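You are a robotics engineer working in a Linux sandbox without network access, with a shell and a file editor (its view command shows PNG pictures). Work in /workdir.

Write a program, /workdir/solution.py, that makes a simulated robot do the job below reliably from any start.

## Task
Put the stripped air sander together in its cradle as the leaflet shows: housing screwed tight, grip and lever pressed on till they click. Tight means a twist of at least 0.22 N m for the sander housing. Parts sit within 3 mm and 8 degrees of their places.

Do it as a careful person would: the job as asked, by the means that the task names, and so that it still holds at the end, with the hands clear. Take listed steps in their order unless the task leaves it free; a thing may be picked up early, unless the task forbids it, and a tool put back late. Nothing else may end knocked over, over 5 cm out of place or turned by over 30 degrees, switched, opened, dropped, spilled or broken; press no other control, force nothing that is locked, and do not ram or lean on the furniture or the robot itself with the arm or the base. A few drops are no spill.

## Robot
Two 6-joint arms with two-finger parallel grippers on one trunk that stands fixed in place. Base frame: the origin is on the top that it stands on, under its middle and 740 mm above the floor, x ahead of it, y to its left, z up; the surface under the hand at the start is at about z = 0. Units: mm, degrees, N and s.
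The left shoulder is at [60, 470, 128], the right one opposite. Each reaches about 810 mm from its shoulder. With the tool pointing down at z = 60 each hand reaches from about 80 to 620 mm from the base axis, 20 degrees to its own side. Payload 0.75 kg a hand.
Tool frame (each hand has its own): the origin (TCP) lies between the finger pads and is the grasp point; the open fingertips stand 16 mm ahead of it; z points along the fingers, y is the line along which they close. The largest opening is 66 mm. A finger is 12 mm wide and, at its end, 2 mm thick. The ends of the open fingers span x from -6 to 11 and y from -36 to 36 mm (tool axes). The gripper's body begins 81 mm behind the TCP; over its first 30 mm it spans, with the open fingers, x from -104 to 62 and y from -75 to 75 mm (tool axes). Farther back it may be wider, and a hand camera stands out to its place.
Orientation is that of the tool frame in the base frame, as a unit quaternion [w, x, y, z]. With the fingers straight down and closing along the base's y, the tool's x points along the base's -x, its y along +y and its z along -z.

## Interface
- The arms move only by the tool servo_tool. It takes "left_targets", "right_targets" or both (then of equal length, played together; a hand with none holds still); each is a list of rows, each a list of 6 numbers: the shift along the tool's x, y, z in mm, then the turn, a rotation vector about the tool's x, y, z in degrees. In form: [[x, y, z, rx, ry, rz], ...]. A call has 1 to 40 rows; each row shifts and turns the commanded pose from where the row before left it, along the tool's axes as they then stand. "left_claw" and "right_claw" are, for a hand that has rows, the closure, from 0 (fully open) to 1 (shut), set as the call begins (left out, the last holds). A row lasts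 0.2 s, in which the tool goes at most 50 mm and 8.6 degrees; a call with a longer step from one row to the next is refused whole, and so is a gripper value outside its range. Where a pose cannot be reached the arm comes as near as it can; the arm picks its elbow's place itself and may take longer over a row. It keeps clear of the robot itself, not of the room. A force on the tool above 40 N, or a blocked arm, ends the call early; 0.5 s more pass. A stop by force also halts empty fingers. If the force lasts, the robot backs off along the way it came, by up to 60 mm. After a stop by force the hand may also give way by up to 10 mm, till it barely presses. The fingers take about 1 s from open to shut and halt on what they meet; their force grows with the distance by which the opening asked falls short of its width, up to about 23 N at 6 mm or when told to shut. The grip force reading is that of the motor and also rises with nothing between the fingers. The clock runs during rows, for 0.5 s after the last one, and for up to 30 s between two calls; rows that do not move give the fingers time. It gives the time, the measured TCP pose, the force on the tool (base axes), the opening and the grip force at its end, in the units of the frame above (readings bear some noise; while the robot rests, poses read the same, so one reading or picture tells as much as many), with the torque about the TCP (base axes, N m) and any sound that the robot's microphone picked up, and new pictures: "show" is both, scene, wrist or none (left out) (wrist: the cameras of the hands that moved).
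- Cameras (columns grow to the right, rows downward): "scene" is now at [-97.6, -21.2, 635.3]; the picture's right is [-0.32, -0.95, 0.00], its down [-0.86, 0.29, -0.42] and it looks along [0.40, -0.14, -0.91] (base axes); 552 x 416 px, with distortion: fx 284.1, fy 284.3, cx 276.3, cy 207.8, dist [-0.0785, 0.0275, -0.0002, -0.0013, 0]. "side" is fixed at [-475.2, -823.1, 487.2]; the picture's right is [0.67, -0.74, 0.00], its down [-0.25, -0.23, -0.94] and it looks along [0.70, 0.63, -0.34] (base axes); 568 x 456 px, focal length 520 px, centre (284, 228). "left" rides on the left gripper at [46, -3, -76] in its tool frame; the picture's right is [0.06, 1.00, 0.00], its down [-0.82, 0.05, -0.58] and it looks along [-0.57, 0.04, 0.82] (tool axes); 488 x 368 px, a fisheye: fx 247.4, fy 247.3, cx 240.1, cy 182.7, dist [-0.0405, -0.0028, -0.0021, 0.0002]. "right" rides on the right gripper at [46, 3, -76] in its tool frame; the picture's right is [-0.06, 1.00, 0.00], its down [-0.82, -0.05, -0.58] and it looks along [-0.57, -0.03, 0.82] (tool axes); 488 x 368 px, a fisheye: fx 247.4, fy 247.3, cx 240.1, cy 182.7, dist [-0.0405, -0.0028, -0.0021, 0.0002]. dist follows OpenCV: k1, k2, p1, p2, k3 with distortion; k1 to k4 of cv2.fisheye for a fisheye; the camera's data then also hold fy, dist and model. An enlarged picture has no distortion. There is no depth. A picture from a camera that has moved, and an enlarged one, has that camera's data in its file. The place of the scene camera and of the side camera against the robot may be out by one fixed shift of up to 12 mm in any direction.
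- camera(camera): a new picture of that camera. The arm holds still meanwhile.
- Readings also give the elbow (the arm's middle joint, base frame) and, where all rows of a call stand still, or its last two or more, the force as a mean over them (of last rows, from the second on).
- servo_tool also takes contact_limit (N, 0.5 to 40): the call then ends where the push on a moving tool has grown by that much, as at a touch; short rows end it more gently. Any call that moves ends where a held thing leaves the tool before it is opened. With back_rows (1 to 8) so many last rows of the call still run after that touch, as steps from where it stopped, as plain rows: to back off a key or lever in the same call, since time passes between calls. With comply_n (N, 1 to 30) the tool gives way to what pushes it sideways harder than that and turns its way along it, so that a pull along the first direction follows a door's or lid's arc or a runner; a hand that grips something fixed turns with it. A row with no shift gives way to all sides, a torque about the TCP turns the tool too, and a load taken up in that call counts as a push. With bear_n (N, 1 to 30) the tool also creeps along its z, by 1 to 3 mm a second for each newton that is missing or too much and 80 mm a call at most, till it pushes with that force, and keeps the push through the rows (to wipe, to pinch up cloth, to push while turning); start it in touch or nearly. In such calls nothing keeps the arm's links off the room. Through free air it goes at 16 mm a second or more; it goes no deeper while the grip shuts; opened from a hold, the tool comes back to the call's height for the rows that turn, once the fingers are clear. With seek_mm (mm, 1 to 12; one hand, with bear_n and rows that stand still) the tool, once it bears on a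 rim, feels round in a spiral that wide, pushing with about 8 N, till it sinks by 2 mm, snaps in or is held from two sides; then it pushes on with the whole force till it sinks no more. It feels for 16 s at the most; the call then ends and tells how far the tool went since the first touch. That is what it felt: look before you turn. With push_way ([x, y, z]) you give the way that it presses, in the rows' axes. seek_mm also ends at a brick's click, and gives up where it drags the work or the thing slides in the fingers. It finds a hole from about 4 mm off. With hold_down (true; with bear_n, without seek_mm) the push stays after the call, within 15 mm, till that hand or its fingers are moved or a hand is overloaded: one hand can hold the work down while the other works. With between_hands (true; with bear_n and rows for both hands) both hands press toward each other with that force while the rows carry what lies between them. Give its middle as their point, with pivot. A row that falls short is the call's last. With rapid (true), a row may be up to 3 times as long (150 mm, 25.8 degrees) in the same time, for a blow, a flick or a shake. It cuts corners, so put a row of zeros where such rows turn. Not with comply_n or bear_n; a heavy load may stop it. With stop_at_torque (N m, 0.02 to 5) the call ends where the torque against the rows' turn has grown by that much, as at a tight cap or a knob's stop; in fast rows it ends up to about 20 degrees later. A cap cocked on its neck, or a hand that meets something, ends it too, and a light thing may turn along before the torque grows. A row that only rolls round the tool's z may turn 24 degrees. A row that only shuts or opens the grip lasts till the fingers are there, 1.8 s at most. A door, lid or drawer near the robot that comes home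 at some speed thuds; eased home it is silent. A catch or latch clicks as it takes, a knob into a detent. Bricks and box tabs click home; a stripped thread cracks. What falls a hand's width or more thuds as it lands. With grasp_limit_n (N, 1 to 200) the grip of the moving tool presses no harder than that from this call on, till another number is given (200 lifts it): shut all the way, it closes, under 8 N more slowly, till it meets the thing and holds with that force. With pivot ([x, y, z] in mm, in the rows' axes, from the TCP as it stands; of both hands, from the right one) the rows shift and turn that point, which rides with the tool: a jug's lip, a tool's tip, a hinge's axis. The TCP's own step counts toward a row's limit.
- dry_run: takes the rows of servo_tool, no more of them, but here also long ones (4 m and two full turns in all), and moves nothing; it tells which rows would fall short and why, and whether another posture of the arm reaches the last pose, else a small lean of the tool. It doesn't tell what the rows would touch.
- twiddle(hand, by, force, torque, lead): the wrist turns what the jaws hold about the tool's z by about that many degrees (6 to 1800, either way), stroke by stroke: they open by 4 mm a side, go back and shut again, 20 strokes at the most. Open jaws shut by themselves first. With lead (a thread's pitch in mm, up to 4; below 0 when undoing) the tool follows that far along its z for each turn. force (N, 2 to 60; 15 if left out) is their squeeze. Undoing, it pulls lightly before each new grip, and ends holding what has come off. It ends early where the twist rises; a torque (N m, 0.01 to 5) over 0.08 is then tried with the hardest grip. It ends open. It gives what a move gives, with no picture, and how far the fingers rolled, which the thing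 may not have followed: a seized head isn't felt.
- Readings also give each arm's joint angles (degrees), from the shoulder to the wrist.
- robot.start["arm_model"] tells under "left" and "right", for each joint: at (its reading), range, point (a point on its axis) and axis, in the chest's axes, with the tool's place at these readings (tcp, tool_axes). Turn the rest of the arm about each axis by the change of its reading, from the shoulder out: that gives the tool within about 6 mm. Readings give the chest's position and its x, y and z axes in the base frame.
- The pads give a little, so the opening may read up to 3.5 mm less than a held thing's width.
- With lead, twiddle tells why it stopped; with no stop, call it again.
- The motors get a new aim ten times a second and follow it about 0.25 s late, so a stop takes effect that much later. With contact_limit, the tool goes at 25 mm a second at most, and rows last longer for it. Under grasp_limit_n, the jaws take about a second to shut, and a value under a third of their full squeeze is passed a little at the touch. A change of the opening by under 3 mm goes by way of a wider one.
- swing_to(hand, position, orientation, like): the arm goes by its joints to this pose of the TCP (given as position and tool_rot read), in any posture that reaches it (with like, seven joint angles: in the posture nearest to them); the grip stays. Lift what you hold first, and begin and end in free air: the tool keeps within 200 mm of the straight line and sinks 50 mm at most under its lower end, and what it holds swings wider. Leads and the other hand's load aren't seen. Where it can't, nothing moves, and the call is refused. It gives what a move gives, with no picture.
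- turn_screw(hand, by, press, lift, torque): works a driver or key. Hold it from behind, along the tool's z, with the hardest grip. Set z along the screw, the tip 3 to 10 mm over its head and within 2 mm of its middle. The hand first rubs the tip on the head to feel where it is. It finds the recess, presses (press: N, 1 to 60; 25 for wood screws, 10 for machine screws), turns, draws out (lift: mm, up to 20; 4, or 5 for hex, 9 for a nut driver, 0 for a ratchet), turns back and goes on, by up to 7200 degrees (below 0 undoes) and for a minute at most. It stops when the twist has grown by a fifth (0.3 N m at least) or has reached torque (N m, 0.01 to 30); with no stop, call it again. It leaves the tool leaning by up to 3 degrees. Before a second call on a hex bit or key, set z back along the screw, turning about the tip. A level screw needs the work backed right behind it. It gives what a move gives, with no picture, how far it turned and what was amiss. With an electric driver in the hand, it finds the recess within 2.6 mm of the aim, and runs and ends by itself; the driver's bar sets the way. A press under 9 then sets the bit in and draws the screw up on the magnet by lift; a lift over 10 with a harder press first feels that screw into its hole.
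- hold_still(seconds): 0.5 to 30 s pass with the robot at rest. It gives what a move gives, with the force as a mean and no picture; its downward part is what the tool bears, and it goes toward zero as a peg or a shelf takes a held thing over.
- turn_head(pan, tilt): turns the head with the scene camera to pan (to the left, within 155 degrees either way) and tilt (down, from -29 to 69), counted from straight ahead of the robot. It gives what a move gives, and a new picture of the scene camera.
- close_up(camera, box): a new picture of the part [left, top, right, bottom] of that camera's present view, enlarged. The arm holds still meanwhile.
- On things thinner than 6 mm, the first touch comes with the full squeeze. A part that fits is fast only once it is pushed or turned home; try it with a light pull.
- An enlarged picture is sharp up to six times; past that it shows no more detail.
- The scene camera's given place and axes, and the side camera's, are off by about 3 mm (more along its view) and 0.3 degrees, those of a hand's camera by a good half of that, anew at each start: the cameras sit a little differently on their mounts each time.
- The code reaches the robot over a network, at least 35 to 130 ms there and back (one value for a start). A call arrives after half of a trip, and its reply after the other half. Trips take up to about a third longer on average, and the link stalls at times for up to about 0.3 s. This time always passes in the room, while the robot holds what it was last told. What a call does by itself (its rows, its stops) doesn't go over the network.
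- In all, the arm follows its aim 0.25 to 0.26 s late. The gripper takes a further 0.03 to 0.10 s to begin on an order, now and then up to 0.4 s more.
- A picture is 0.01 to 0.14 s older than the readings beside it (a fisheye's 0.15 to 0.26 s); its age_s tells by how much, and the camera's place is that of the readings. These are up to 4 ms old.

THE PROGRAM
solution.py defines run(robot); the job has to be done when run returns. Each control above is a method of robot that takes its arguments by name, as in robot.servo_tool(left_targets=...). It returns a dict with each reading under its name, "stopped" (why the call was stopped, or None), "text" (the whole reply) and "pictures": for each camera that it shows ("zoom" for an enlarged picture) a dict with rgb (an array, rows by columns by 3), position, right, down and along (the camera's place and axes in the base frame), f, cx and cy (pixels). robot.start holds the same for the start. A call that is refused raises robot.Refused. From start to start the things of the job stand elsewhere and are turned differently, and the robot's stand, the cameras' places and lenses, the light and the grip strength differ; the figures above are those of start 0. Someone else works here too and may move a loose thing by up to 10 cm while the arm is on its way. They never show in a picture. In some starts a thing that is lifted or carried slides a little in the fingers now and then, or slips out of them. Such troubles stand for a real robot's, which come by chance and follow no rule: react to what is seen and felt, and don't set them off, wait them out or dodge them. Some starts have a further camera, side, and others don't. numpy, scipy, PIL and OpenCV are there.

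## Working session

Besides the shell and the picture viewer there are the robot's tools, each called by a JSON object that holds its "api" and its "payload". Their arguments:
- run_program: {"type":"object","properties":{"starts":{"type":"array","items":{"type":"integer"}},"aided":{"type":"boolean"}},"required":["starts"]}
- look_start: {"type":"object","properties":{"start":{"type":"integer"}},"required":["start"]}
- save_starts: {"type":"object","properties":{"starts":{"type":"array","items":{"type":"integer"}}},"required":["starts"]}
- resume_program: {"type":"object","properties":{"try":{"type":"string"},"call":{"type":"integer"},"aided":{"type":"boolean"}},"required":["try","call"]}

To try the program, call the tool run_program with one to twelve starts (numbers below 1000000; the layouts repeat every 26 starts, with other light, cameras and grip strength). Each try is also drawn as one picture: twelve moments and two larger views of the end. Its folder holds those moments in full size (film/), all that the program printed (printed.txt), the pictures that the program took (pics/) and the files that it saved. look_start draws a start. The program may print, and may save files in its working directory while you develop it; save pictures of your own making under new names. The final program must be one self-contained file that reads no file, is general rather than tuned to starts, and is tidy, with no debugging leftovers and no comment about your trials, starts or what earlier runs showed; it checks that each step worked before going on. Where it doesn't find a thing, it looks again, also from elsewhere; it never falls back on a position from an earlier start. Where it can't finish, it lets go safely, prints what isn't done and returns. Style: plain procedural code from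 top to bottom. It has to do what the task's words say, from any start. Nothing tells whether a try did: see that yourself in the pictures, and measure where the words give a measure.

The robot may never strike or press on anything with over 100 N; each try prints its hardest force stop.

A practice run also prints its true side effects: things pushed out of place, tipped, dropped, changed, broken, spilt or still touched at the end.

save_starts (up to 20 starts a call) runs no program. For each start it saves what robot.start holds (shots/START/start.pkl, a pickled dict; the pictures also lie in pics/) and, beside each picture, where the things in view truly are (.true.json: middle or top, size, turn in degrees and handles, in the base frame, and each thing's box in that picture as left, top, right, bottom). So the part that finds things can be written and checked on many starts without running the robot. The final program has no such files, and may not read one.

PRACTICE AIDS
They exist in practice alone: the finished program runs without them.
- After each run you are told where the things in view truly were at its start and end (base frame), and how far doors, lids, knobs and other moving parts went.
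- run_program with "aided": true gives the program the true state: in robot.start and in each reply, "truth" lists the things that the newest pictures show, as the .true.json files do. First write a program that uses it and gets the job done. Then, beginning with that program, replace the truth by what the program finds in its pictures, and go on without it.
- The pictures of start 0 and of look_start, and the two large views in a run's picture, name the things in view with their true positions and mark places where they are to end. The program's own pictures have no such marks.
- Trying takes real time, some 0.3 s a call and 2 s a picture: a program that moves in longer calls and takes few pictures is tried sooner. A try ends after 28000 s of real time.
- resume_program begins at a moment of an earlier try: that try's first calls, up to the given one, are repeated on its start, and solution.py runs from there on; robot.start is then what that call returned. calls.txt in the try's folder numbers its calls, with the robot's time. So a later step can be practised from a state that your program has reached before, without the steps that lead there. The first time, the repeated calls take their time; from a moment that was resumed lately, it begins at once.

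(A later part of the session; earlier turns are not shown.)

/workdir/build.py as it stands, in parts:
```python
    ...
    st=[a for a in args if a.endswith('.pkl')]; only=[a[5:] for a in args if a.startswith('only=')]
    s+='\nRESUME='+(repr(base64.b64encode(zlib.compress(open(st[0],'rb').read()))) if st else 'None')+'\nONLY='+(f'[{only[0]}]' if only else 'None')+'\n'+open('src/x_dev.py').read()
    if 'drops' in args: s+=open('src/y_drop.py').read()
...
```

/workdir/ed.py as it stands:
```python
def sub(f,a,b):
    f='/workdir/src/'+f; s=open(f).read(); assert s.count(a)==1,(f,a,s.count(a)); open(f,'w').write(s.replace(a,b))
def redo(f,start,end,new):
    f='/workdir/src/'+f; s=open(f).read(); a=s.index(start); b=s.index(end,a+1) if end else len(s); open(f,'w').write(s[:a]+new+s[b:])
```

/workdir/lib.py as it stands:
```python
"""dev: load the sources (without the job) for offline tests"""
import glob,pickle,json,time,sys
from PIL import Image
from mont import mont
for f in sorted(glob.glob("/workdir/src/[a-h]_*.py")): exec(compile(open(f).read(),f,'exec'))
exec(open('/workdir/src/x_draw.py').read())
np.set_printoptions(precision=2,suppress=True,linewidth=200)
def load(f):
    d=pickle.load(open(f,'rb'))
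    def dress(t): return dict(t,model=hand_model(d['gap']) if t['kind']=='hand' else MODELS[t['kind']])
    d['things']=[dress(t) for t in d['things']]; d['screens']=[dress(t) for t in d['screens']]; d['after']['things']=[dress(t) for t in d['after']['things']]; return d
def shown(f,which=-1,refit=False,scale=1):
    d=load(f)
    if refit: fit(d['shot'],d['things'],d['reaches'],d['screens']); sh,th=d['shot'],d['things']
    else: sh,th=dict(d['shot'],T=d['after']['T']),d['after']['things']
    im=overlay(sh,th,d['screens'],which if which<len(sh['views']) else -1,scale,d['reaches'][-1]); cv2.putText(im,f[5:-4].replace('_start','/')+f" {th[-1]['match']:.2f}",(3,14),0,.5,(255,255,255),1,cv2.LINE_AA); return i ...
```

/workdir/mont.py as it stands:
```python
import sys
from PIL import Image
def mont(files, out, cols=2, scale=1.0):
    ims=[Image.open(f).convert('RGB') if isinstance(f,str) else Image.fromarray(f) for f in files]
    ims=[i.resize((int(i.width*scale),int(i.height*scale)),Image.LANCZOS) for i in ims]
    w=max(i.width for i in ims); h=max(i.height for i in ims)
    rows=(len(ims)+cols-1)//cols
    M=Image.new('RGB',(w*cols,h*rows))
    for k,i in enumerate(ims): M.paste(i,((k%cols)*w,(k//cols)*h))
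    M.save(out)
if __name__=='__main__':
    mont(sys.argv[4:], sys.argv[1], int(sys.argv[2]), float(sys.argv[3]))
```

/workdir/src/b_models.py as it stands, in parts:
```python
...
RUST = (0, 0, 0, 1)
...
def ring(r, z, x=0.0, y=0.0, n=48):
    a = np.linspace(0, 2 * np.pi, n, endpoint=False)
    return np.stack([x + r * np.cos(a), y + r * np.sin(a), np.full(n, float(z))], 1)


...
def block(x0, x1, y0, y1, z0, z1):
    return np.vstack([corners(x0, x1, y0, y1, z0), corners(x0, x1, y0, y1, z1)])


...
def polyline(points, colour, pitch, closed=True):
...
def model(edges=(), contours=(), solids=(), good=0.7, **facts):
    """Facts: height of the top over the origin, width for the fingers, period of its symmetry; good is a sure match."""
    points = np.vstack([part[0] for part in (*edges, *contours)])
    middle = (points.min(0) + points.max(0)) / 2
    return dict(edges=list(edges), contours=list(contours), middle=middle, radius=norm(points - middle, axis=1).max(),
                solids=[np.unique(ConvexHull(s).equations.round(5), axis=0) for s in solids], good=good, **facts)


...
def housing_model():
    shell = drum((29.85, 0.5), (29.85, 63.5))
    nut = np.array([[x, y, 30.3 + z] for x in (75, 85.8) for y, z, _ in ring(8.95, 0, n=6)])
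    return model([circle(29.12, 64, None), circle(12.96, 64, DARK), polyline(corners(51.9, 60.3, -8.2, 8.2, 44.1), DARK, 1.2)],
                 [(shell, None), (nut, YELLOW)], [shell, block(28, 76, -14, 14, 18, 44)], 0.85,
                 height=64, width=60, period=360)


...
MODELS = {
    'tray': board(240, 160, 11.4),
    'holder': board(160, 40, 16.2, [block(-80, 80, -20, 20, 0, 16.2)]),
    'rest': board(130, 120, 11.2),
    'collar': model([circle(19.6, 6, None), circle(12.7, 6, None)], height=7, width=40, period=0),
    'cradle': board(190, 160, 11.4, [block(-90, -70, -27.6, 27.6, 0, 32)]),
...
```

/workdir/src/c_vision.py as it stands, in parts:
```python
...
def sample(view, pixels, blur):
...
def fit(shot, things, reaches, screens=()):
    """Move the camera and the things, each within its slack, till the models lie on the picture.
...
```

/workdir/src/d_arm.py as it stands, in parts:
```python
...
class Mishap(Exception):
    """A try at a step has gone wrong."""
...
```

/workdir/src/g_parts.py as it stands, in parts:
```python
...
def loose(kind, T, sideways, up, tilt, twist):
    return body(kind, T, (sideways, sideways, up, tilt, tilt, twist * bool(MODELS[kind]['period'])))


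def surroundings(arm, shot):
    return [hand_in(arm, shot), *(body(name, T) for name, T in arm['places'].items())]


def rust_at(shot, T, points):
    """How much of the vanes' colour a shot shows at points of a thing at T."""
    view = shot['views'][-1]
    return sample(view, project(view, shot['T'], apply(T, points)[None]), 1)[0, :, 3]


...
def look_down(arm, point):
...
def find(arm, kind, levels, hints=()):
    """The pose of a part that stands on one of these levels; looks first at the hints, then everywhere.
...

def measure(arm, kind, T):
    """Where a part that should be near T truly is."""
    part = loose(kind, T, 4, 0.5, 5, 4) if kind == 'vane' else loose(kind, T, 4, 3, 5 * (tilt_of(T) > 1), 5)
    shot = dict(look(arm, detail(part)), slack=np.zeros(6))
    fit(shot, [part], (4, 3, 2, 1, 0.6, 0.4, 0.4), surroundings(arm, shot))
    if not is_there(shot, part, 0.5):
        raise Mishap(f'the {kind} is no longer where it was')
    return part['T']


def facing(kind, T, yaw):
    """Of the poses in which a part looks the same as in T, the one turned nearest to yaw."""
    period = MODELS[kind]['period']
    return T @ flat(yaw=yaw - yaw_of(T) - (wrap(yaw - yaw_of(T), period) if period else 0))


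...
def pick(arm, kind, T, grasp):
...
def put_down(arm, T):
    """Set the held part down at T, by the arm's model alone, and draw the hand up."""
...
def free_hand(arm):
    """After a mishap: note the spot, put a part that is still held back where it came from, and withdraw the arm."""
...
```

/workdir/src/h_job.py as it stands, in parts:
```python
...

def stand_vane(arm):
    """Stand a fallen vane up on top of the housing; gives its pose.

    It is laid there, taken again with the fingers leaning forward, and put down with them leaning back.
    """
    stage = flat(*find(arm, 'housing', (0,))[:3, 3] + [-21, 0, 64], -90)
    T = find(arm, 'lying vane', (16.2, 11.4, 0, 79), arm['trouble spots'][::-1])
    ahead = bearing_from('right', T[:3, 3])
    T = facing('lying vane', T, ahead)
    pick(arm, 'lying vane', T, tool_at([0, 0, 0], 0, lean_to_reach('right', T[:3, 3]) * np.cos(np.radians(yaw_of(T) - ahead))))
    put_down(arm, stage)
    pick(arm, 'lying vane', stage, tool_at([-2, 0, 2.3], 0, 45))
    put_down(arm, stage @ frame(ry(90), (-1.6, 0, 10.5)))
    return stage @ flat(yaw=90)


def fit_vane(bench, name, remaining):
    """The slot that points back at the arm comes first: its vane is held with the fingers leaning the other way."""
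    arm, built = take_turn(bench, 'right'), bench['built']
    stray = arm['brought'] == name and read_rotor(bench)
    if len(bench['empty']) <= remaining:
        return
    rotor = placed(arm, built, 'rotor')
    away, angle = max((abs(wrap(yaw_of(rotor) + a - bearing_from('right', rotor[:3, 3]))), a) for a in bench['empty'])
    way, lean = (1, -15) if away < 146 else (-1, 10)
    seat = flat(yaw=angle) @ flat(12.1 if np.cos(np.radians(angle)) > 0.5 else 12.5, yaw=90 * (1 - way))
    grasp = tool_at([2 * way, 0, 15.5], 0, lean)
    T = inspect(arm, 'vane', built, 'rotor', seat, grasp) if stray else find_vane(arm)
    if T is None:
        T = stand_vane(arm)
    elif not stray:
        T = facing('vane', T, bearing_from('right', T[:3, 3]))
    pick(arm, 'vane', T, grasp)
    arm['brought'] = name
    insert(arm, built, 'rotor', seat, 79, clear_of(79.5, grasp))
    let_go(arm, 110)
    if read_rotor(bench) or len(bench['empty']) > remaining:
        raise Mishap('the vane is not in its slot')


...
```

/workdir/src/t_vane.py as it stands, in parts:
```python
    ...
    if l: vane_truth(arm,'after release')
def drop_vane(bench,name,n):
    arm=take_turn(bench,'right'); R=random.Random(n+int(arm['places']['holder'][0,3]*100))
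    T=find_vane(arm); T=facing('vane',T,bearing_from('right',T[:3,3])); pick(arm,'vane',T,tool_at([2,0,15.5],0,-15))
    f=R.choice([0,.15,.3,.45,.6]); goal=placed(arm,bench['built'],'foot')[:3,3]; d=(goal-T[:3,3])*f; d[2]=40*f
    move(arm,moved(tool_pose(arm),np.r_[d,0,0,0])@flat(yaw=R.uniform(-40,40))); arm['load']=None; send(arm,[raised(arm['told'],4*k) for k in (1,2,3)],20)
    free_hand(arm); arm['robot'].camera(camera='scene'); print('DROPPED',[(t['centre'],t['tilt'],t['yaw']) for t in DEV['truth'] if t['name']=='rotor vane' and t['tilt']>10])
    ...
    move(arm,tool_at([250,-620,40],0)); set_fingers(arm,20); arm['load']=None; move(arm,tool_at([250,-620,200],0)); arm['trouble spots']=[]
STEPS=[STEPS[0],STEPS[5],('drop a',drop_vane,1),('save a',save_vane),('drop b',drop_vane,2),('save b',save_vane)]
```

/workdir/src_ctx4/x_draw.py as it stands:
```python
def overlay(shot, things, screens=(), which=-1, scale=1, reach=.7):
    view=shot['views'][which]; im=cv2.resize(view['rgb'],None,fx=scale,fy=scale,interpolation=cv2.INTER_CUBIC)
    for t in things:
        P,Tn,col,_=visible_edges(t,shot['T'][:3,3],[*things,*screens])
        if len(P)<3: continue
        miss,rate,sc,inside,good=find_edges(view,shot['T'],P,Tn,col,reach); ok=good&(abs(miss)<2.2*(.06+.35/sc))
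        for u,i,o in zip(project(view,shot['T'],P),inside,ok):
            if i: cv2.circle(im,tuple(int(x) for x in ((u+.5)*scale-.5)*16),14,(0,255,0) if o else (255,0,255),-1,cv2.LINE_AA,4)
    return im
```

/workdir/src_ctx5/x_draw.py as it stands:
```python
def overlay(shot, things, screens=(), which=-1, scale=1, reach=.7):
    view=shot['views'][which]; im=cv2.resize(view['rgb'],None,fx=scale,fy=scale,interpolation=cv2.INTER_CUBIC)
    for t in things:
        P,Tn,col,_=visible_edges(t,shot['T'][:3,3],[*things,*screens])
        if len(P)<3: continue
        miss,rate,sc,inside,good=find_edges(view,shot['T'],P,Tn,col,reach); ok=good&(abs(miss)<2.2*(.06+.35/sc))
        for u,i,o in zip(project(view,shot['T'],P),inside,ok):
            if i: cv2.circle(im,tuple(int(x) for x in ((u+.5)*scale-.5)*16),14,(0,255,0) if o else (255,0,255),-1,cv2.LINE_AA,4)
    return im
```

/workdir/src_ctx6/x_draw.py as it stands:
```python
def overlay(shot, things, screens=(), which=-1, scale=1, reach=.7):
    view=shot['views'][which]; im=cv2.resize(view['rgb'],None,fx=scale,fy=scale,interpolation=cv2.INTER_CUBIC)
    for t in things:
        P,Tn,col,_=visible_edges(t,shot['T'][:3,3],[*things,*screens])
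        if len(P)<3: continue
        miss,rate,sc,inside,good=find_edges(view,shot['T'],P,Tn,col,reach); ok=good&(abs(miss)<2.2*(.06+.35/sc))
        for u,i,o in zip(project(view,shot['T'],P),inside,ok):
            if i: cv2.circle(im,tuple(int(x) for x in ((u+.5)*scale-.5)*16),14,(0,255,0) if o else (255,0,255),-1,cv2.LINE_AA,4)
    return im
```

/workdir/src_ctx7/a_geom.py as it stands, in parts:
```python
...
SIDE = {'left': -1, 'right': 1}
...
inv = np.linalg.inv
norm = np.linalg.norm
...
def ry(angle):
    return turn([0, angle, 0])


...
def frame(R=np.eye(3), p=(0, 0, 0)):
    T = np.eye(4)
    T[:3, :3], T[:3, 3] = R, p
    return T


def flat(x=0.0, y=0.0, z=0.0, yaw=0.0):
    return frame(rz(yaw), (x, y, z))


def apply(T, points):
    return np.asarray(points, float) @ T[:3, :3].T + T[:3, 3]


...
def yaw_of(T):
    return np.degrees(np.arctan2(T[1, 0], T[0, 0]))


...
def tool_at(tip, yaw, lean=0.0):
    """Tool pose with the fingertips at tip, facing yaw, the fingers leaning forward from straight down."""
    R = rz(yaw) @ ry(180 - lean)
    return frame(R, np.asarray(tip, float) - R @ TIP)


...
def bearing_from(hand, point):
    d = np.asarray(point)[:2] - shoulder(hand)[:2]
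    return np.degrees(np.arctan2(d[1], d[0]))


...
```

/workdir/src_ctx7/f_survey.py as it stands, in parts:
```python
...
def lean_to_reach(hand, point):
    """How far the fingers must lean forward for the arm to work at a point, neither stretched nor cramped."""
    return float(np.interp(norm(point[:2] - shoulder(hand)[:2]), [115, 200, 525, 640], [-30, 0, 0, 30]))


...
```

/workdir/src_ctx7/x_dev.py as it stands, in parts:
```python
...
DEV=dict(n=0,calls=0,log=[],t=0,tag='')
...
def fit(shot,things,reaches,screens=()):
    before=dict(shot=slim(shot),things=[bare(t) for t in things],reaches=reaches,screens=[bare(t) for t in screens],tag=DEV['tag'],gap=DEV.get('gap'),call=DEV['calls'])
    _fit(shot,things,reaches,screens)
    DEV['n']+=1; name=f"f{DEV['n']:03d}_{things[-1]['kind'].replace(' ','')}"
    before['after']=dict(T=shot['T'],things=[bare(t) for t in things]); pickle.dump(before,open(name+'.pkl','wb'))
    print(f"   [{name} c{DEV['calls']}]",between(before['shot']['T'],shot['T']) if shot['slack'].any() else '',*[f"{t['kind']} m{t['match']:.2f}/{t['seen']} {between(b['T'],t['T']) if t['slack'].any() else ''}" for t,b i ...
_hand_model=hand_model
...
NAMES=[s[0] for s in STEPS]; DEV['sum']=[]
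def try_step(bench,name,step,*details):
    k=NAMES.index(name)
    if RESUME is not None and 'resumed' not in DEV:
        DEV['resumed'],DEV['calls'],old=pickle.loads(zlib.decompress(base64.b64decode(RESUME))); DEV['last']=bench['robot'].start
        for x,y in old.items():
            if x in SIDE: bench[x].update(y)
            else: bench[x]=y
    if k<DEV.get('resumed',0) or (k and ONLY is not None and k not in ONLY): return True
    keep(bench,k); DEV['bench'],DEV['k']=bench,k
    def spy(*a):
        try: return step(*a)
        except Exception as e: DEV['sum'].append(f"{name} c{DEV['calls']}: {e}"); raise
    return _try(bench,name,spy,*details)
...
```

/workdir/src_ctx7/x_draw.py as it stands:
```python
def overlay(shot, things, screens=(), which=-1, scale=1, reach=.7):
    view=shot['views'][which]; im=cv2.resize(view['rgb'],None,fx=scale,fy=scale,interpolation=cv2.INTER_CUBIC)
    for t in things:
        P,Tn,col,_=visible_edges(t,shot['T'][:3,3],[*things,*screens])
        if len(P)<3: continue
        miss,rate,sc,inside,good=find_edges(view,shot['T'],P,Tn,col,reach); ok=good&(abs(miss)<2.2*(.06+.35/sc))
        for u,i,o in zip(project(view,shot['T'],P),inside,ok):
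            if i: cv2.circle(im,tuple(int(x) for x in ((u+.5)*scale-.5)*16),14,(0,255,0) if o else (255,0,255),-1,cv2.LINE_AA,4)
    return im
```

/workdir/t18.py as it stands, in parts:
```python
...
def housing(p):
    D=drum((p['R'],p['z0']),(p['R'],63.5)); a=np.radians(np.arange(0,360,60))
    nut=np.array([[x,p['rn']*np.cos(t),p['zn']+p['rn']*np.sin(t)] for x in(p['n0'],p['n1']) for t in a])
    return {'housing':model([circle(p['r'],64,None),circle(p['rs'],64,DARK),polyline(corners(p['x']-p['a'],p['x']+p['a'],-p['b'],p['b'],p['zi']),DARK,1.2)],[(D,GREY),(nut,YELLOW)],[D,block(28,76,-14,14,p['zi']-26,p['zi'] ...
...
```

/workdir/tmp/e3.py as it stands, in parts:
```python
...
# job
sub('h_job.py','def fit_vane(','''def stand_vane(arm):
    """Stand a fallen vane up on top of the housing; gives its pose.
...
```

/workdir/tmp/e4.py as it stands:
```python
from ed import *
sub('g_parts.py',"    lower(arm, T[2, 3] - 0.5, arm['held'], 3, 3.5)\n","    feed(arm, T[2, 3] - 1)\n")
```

```bash
cd /workdir && for s in 78 79 80 82; do echo == $s; grep -n "DROPPED\|lyingvane\|save [ab]" runs/039_start$s/printed.txt | cut -c1-170 | head -14; done
```

```text
== 78
25:DROPPED [([148.0, -107.0, 14.0], 90, 109.0)]
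28:   [f020_lyingvane c82]  lying vane m0.64/171 [ 0.17  1.39  0.03  0.    0.   -1.96]
29:   [f021_lyingvane c85]  lying vane m0.82/171 [-2.11  2.12 -0.71  0.    0.    3.39]
32:save a: the fingers have missed the lying vane
36:   [f023_lyingvane c113]  lying vane m0.52/171 [-0.5   0.59  0.    0.    0.    0.77]
37:   [f024_lyingvane c113]  lying vane m0.55/171 [ 0.09  0.83  0.01  0.    0.   -1.39]
38:   [f025_lyingvane c113]  lying vane m0.60/171 [ 1.07  0.06 -0.    0.    0.    2.37]
39:   [f026_lyingvane c116]  lying vane m0.22/171 [-1.53 -1.2  -0.49  0.    0.    0.97]
40:save a: the lying vane is no longer where it was
42:   [f028_lyingvane c136]  lying vane m0.57/171 [-0.77  0.11  0.01  0.    0.    0.81]
43:   [f029_lyingvane c136]  lying vane m0.47/171 [-0.33 -0.26 -0.    0.    0.   -2.16]
44:   [f030_lyingvane c136]  lying vane m0.52/171 [-1.57  0.89  0.01  0.    0.   -0.82]
45:   [f031_lyingvane c136]  lying vane m0.58/171 [ 0.07 -0.85  0.    0.    0.    1.18]
46:   [f032_lyingvane c136]  lying vane m0.47/171 [ 0.04 -0.93 -0.01  0.    0.   -2.17]
== 79
31:DROPPED [([130.0, -288.0, 2.0], 90, 164.0)]
34:   [f021_lyingvane c101]  lying vane m0.33/72 [-1.05  0.43 -0.    0.    0.   -1.87]
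35:   [f022_lyingvane c101]  lying vane m0.44/171 [-0.89 -0.12 -0.01  0.    0.    4.34]
36:   [f023_lyingvane c101]  lying vane m0.38/112 [-0.5  -0.14 -0.    0.    0.    1.36]
37:   [f024_lyingvane c101]  lying vane m0.35/18 [-0.69  0.18 -0.    0.    0.   -0.64]
38:   [f025_lyingvane c101]  lying vane m0.37/98 [ 0.59 -3.27 -0.02  0.    0.    2.22]
39:   [f026_lyingvane c101]  lying vane m0.46/171 [-0.38 -0.15 -0.01  0.    0.    3.83]
40:   [f027_lyingvane c101]  lying vane m0.00/0 [0. 0. 0. 0. 0. 0.]
41:   [f028_lyingvane c101]  lying vane m0.58/124 [1.4  0.8  0.01 0.   0.   2.43]
42:   [f029_lyingvane c101]  lying vane m0.08/25 [-0.12 -0.38 -0.    0.    0.   -0.03]
43:   [f030_lyingvane c101]  lying vane m0.42/171 [0.12 0.05 0.   0.   0.   5.86]
44:   [f031_lyingvane c101]  lying vane m0.43/171 [ 2.   -0.33  0.01  0.    0.    3.55]
45:   [f032_lyingvane c101]  lying vane m0.66/171 [ 0.7   0.9   0.02  0.    0.   -1.6 ]
46:   [f033_lyingvane c104]  lying vane m0.19/171 [ 0.7  -0.81 -0.14  0.    0.    0.52]
== 80
25:DROPPED [([211.0, -204.0, 2.0], 90, -87.0)]
28:   [f020_lyingvane c82]  lying vane m0.67/171 [0.37 1.41 0.02 0.   0.   3.54]
29:   [f021_lyingvane c85]  lying vane m0.87/171 [ -2.11  -0.18 -11.02   0.     0.    -0.2 ]
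32:save a: cannot get the fingers round the lying vane
34:   [f023_lyingvane c108]  lying vane m0.73/171 [-0.58  0.18  0.02  0.    0.   -0.71]
35:   [f024_lyingvane c111]  lying vane m0.87/171 [ -0.7    2.49 -10.71   0.     0.     3.9 ]
38:save a: cannot get the fingers round the lying vane
40:   [f026_lyingvane c135]  lying vane m0.80/171 [-0.64  0.54  0.    0.    0.    1.18]
41:   [f027_lyingvane c138]  lying vane m0.86/171 [ -0.65   3.3  -10.7    0.     0.     2.13]
44:save a: cannot get the fingers round the lying vane
46:   [f029_lyingvane c162]  lying vane m0.74/171 [ 0.53 -0.16  0.01  0.    0.    0.65]
47:   [f030_lyingvane c165]  lying vane m0.85/171 [ -0.42   2.18 -10.89   0.     0.    -3.44]
50:save a: cannot get the fingers round the lying vane
52:   [f032_lyingvane c188]  lying vane m0.65/171 [-0.68  0.65  0.01  0.    0.    3.  ]
== 82
25:DROPPED []
28:   [f020_lyingvane c82]  lying vane m0.36/171 [ 2.09 -1.27 -0.    0.    0.    2.51]
29:   [f021_lyingvane c82]  lying vane m0.33/171 [ 1.86 -1.67 -0.    0.    0.    2.2 ]
30:   [f022_lyingvane c82]  lying vane m0.46/171 [-1.05 -1.87 -0.01  0.    0.    5.51]
31:   [f023_lyingvane c82]  lying vane m0.35/171 [ 2.55 -1.14  0.    0.    0.    2.77]
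32:   [f024_lyingvane c82]  lying vane m0.30/171 [-0.22 -0.5  -0.    0.    0.    1.18]
33:   [f025_lyingvane c82]  lying vane m0.45/171 [-0.56 -1.92 -0.01  0.    0.    5.46]
34:   [f026_lyingvane c82]  lying vane m0.32/171 [-1.21 -0.4  -0.01  0.    0.   -3.33]
35:   [f027_lyingvane c82]  lying vane m0.32/171 [-1.96  0.86 -0.    0.    0.   -0.75]
36:   [f028_lyingvane c82]  lying vane m0.42/171 [-0.77  0.25 -0.    0.    0.    2.05]
37:   [f029_lyingvane c82]  lying vane m0.53/171 [0.09 0.88 0.02 0.   0.   4.35]
38:   [f030_lyingvane c82]  lying vane m0.44/171 [ 2.11 -0.43  0.01  0.    0.   -2.89]
39:   [f031_lyingvane c82]  lying vane m0.43/171 [-0.59 -1.45 -0.01  0.    0.    5.71]
40:   [f032_lyingvane c96]  lying vane m0.37/171 [ 0.08 -0.84 -0.    0.    0.    6.71]
```

```bash
cd /workdir && cat > tmp/e90.py <<'E'
from ed import *
redo('src/b_models.py','def vane_model():','def housing_model():','''def vane_shape():
    return np.vstack([block(-4.25, 4.25, -1.2, 1.2, 0.4, 20.6), block(-3.85, 3.85, -1.6, 1.6, 0.4, 20.6),
                      block(-3.85, 3.85, -1.2, 1.2, 0, 21)])


def vane_model():
    ends = [polyline([[x, -1.2, 20.8], [x, 1.2, 20.8]], None, 0.6, False) for x in (-4.05, 4.05)]
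    return model(ends, [(vane_shape(), RUST)], [vane_shape()], 0.5, height=21, width=3.2, period=180)


def lying_vane_model():
    shape = vane_shape()[:, [2, 0, 1]] + [-10.5, 0, 1.6]
    return model([], [(shape, RUST)], [shape], height=3.2, width=8.5, period=180)


''')
E
cat ed.py; PYTHONPATH=. python3 tmp/e90.py; grep -n -A14 "def vane_shape" src/b_models.py
cat > t41.py <<'E'
from lib import *
def rusty_patches(shot, middle, half):
    axis = np.linspace(-half, half, 120)
    grid = middle + np.dstack([*np.meshgrid(axis, axis), np.zeros((120, 120))])
    rust = rust_at(shot, np.eye(4), grid.reshape(-1, 3)).reshape(120, 120)
    count, labels = cv2.connectedComponents(np.uint8(rust > 15))
    patches = sorted((grid[labels == k] for k in range(1, count)), key=len, reverse=True)
    print([len(p) for p in patches])
    return [patch.mean(0) for patch in patches[:3]]
ims=[]
for f,tr in [('78/f020',(148,-107,12)),('79/f021',(130,-288,0)),('80/f020',(211,-204,0)),('82/f020',(0,0,0))]:
    d=load('runs/039_start'+f+'_lyingvane.pkl'); shot=d['shot']; eye=shot['T'][:3,3]; v=shot['views'][-1]
    ray=np.array(v['along']); mid=eye+ray*(15-eye[2])/ray[2]
    t0=time.time()
    for patch in rusty_patches(shot,mid,120):
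        fits=[]
        for kind,z,yaw in itertools.product(('lying vane','vane'),(0,12,16.2,79),range(0,180,30)):
            h=z+MODELS[kind]['height']/2; m=eye+(patch-eye)*(eye[2]-h)/(eye[2]-patch[2])
            p=loose(kind,flat(m[0],m[1],z,yaw),3,1,0,20); fit(shot,[p],(3,2,1.5,1,.6,.4),d['screens']); fits.append(p)
        fits.sort(key=lambda p:-p['match']); print(f,tr,patch,[(p['kind'][0],round(p['T'][2,3]),round(yaw_of(p['T'])),round(p['match'],2)) for p in fits[:12]],round(time.time()-t0,1))
        if len(ims)<8: ims.append(overlay(shot,[fits[0]],d['screens']))
mont(ims,'tmp/a.png',4,.8)
E
python3 t41.py
```

```text
def sub(f,a,b):
    f='/workdir/src/'+f; s=open(f).read(); assert s.count(a)==1,(f,a,s.count(a)); open(f,'w').write(s.replace(a,b))
def redo(f,start,end,new):
    f='/workdir/src/'+f; s=open(f).read(); a=s.index(start); b=s.index(end,a+1) if end else len(s); open(f,'w').write(s[:a]+new+s[b:])
[50]
78/f020 (148, -107, 12) [ 146.44 -104.39   15.  ] [('l', 16, -166, 0.65), ('l', 16, 16, 0.64), ('l', 16, 22, 0.63), ('l', 12, 14, 0.61), ('l', 12, 23, 0.59), ('l', 12, -166, 0.58), ('l', 0, 24, 0.52), ('l', 0, 24, 0.51), ('l', 79, 18, 0.49), ('l', 79, 17, 0.47), ('l', 0, 12, 0.44), ('l', 0, -169, 0.43)] 0.6
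[]
[]
[12]
82/f020 (0, 0, 0) [ 187.74 -173.96   15.  ] [('v', 0, 101, 0.92), ('v', 0, 104, 0.91), ('v', 0, 106, 0.88), ('v', 0, 100, 0.86), ('v', 12, 98, 0.85), ('v', 12, 100, 0.84), ('v', 12, 96, 0.83), ('v', 16, 98, 0.73), ('v', 16, 95, 0.7), ('v', 16, 96, 0.7), ('v', 0, -1, 0.45), ('v', 79, 80, 0.45)] 0.6Traceback (most recent call last):
  File "/workdir/tmp/e90.py", line 2, in <module>
    redo('src/b_models.py','def vane_model():','def housing_model():','''def vane_shape():
    ~~~~^^^^^^^^^^^^^^^^^^^^^^^^^^^^^^^^^^^^^^^^^^^^^^^^^^^^^^^^^^^^^^^^^^^^^^^^^^^^^^^^^^
        return np.vstack([block(-4.25, 4.25, -1.2, 1.2, 0.4, 20.6), block(-3.85, 3.85, -1.6, 1.6, 0.4, 20.6),
        ^^^^^^^^^^^^^^^^^^^^^^^^^^^^^^^^^^^^^^^^^^^^^^^^^^^^^^^^^^^^^^^^^^^^^^^^^^^^^^^^^^^^^^^^^^^^^^^^^^^^^
    ...<12 lines>...
    
    
    ''')
    ^^^^
  File "/workdir/ed.py", line 4, in redo
    f='/workdir/src/'+f; s=open(f).read(); a=s.index(start); b=s.index(end,a+1) if end else len(s); open(f,'w').write(s[:a]+new+s[b:])
                           ~~~~^^^
FileNotFoundError: [Errno 2] No such file or directory: '/workdir/src/src/b_models.py'
```

```bash
cd /workdir && sed -i "s#src/b_models#b_models#" tmp/e90.py && PYTHONPATH=. python3 tmp/e90.py; python3 t41.py; python3 - <<'E'
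from lib import *
ims=[]
for f in ['78/f020','79/f021','80/f020','82/f020']:
    d=load('runs/039_start'+f+'_lyingvane.pkl'); v=d['shot']['views'][-1]; ims.append(v['rgb']); 
    sample(v,np.zeros((1,1,2)),1); r=v['blurred',1][:,:,3]; ims.append(np.dstack([np.clip(r*6,0,255).astype(np.uint8)]*3))
mont(ims,'tmp/a.png',4,.8)
E
```

```text
[50]
78/f020 (148, -107, 12) [ 146.44 -104.39   15.  ] [('l', 0, 19, 1.0), ('l', 0, 20, 1.0), ('l', 12, 19, 0.91), ('l', 12, 19, 0.91), ('l', 16, 19, 0.89), ('l', 16, 19, 0.89), ('v', 12, 6, 0.41), ('v', 16, 4, 0.41), ('v', 0, 32, 0.39), ('l', 0, 46, 0.38), ('v', 0, 10, 0.37), ('v', 0, 25, 0.37)] 0.6
[]
[]
[12]
82/f020 (0, 0, 0) [ 187.74 -173.96   15.  ] [('v', 0, 101, 0.92), ('v', 0, 104, 0.91), ('v', 0, 106, 0.88), ('v', 0, 100, 0.86), ('v', 12, 98, 0.85), ('v', 12, 100, 0.84), ('v', 12, 96, 0.83), ('v', 16, 98, 0.73), ('v', 16, 95, 0.7), ('v', 16, 96, 0.7), ('v', 0, -1, 0.45), ('v', 79, 80, 0.45)] 0.6
```

View /workdir/tmp/a.png

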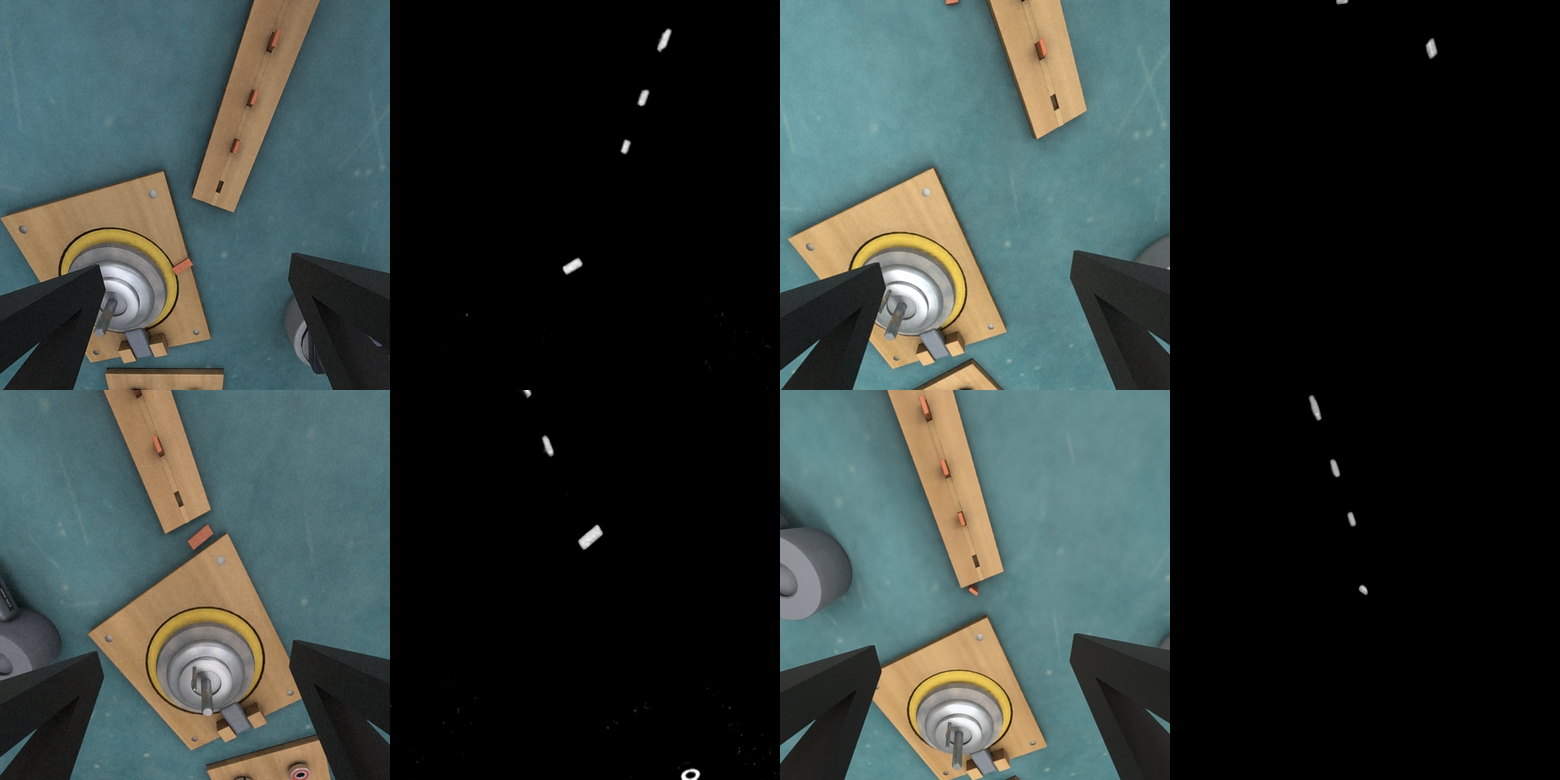

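```bash
cd /workdir && cat > tmp/e91.py <<'E'
from ed import *
sub('g_parts.py','def measure(arm, kind, T):','''def rusty_patches(shot, middle):
    """Where a shot shows the vanes' colour, on the level of middle and near it."""
    axis = np.arange(-120, 121, 2)
    grid = middle + np.stack(np.meshgrid(axis, axis, [0]), -1)[:, :, 0]
    rusty = rust_at(shot, np.eye(4), grid.reshape(-1, 3)).reshape(grid.shape[:2]) > 15
    count, labels = cv2.connectedComponents(np.uint8(rusty))
    return [grid[labels == k].mean(0) for k in range(1, count) if (labels == k).sum() > 4]


def behind(eye, point, z):
    """Where the line of sight through a point is at height z."""
    return eye + (point - eye) * (z - eye[2]) / (point[2] - eye[2])


def floor_behind(arm, eye, point):
    """The height of what the eye sees at a point: the motor, a board or the table."""
    for name, half, z in ('cradle', (25, 25), 79), ('holder', (80, 20), 16.2), ('cradle', (95, 80), 12), ('rest', (65, 60), 12):
        if (abs(apply(inv(arm['places'][name]), behind(eye, point, z + 2))[:2]) < half).all():
            return z
    return 0


def find_fallen_vane(arm):
    """A vane that has fallen near a spot where something went wrong; it may lie or stand."""
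    for spot in arm['trouble spots'][::-1]:
        for place in np.r_[spot[:2], 16] + np.vstack([[0, 0, 0], ring(70, 0, n=3)]):
            shot = look_down(arm, place)
            eye, fits = shot['T'][:3, 3], []
            for patch, kind, yaw in itertools.product(rusty_patches(shot, place), ('lying vane', 'vane'), range(0, 180, 30)):
                z = floor_behind(arm, eye, patch)
                fits.append(loose(kind, flat(*behind(eye, patch, z + MODELS[kind]['height'] / 2)[:2], z, yaw), 3, 0.5, 0, 20))
                fit(shot, fits[-1:], (3, 2, 1.5, 1, 0.6, 0.4), surroundings(arm, shot))
            if any(part['match'] > 0.72 for part in fits):
                return max(fits, key=lambda part: part['match'])
    raise Mishap('cannot find the vane that is missing')


def measure(arm, kind, T):''')
redo('h_job.py','def stand_vane(arm):','def fit_vane(','''def stand_vane(arm):
    """Find a fallen vane; gives its pose once it stands.

    One that lies is laid on the housing, taken again with the fingers leaning forward, and put down with them leaning back.
    """
    vane = find_fallen_vane(arm)
    ahead = bearing_from('right', vane['T'][:3, 3])
    T = facing(vane['kind'], vane['T'], ahead)
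    if vane['kind'] == 'vane':
        return T
    stage = flat(*find(arm, 'housing', (0,))[:3, 3] + [-21, 0, 64], -90)
    pick(arm, 'lying vane', T, tool_at([0, 0, 0], 0, lean_to_reach('right', T[:3, 3]) * np.cos(np.radians(yaw_of(T) - ahead))))
    arm['trouble spots'].append(stage[:3, 3])
    put_down(arm, stage)
    pick(arm, 'lying vane', stage, tool_at([-2, 0, 2.3], 0, 45))
    put_down(arm, stage @ frame(ry(90), (-1.6, 0, 10.5)))
    return stage @ flat(yaw=90)


''')
sub('g_parts.py',"""('holder', (80, 20), 16.2), ('cradle', (95, 80), 12), ('rest', (65, 60), 12):""","""('holder', (80, 20), 16.2), ('cradle', (95, 80), 12), ('rest', (65, 60), 12),
                          ('housing', (29, 29), 64)):""") if 0 else None
E
PYTHONPATH=. python3 tmp/e91.py; grep -n "stage" src/*.py | head -20; grep -n -B2 -A12 "def stand_vane" src_ctx7/h_job.py | head -5
```

```text
src/h_job.py:72:    stage = flat(*find(arm, 'housing', (0,))[:3, 3] + [-21, 0, 64], -90)
src/h_job.py:74:    arm['trouble spots'].append(stage[:3, 3])
src/h_job.py:75:    put_down(arm, stage)
src/h_job.py:76:    pick(arm, 'lying vane', stage, tool_at([-2, 0, 2.3], 0, 45))
src/h_job.py:77:    put_down(arm, stage @ frame(ry(90), (-1.6, 0, 10.5)))
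src/h_job.py:78:    return stage @ flat(yaw=90)
```

```bash
cd /workdir && cat > tmp/e92.py <<'E'
from ed import *
redo('g_parts.py','def floor_behind(','def measure(arm, kind, T):','''def floor_behind(places, eye, point):
    """The height of what the eye sees at a point: the motor, the housing, a board or the table."""
    for name, half, z in (('cradle', (25, 25), 79), ('housing', (29, 29), 64), ('holder', (80, 20), 16.2),
                          ('cradle', (95, 80), 12), ('rest', (65, 60), 12)):
        if (abs(apply(inv(places[name]), behind(eye, point, z + 2))[:2]) < half).all():
            return z
    return 0


def find_fallen_vane(arm, housing):
    """A vane that has fallen near a spot where something went wrong; it may lie or stand."""
    for spot in arm['trouble spots'][::-1]:
        for place in np.r_[spot[:2], 16] + np.vstack([[0, 0, 0], ring(70, 0, n=3)]):
            shot = look_down(arm, place)
            eye, fits = shot['T'][:3, 3], []
            for patch, kind, yaw in itertools.product(rusty_patches(shot, place), ('lying vane', 'vane'), range(0, 180, 30)):
                z = floor_behind(dict(arm['places'], housing=housing), eye, patch)
                fits.append(loose(kind, flat(*behind(eye, patch, z + MODELS[kind]['height'] / 2)[:2], z, yaw), 3, 0.5, 0, 20))
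                fit(shot, fits[-1:], (3, 2, 1.5, 1, 0.6, 0.4), surroundings(arm, shot))
            if any(part['match'] > 0.72 for part in fits):
                return max(fits, key=lambda part: part['match'])
    raise Mishap('cannot find the vane that is missing')


''')
sub('h_job.py',"    vane = find_fallen_vane(arm)\n","    housing = find(arm, 'housing', (0,))\n    vane = find_fallen_vane(arm, housing)\n")
sub('h_job.py',"flat(*find(arm, 'housing', (0,))[:3, 3] + [-21, 0, 64], -90)","flat(*housing[:3, 3] + [-21, 0, 64], -90)")
sub('h_job.py',"    arm['trouble spots'].append(stage[:3, 3])\n","")
s=open('src/t_vane.py').read()
s=s.replace("def drop_vane(","""_rp=rusty_patches
def rusty_patches(shot,middle):
    H=DEV['bench']['right']['places']['holder']; e=shot['T'][:3,3]
    return [p for p in _rp(shot,middle) if min(norm(behind(e,p,24)[:2]-apply(H,[x,0,0])[:2]) for x in range(-64,65,32))>6]
def drop_vane(""")
s=s.replace("f=R.choice([0,.15,.3,.45,.6])","f=R.choice([-.3,0,.15,.3,.45,.6])").replace("('save b',save_vane)]","('save b',save_vane),('drop c',drop_vane,3),('save c',save_vane)]")
s+='''
def try_step(bench,name,step,*details):
    for _ in range(3):
        try: step(bench,name,*details); bench['right'].update(home=None); return True
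        except (Mishap,bench['robot'].Refused) as m: print(f'{name}: {m}'); free_hand(bench['right'])
    return False
'''
open('src/t_vane.py','w').write(s)
s=open('src/x_dev.py').read()
s=s.replace("; pickle.dump(before,open(name+'.pkl','wb'))\n","\n    if DEV.get('quiet',(0,0))[0]==DEV['calls'] and DEV['quiet'][1]>14 and things[-1]['match']<.7: return\n    DEV['quiet']=(DEV['calls'],DEV['quiet'][1]+1 if DEV.get('quiet',(0,0))[0]==DEV['calls'] else 0); pickle.dump(before,open(name+'.pkl','wb'))\n")
s=s.replace("if x in SIDE: bench[x].update(y)","if x in SIDE: bench[x].update(y); bench[x].setdefault('trouble spots',[])")
open('src/x_dev.py','w').write(s)
E
PYTHONPATH=. python3 tmp/e92.py; python3 build.py src/t_vane.py
```

```text
1593 lines
```

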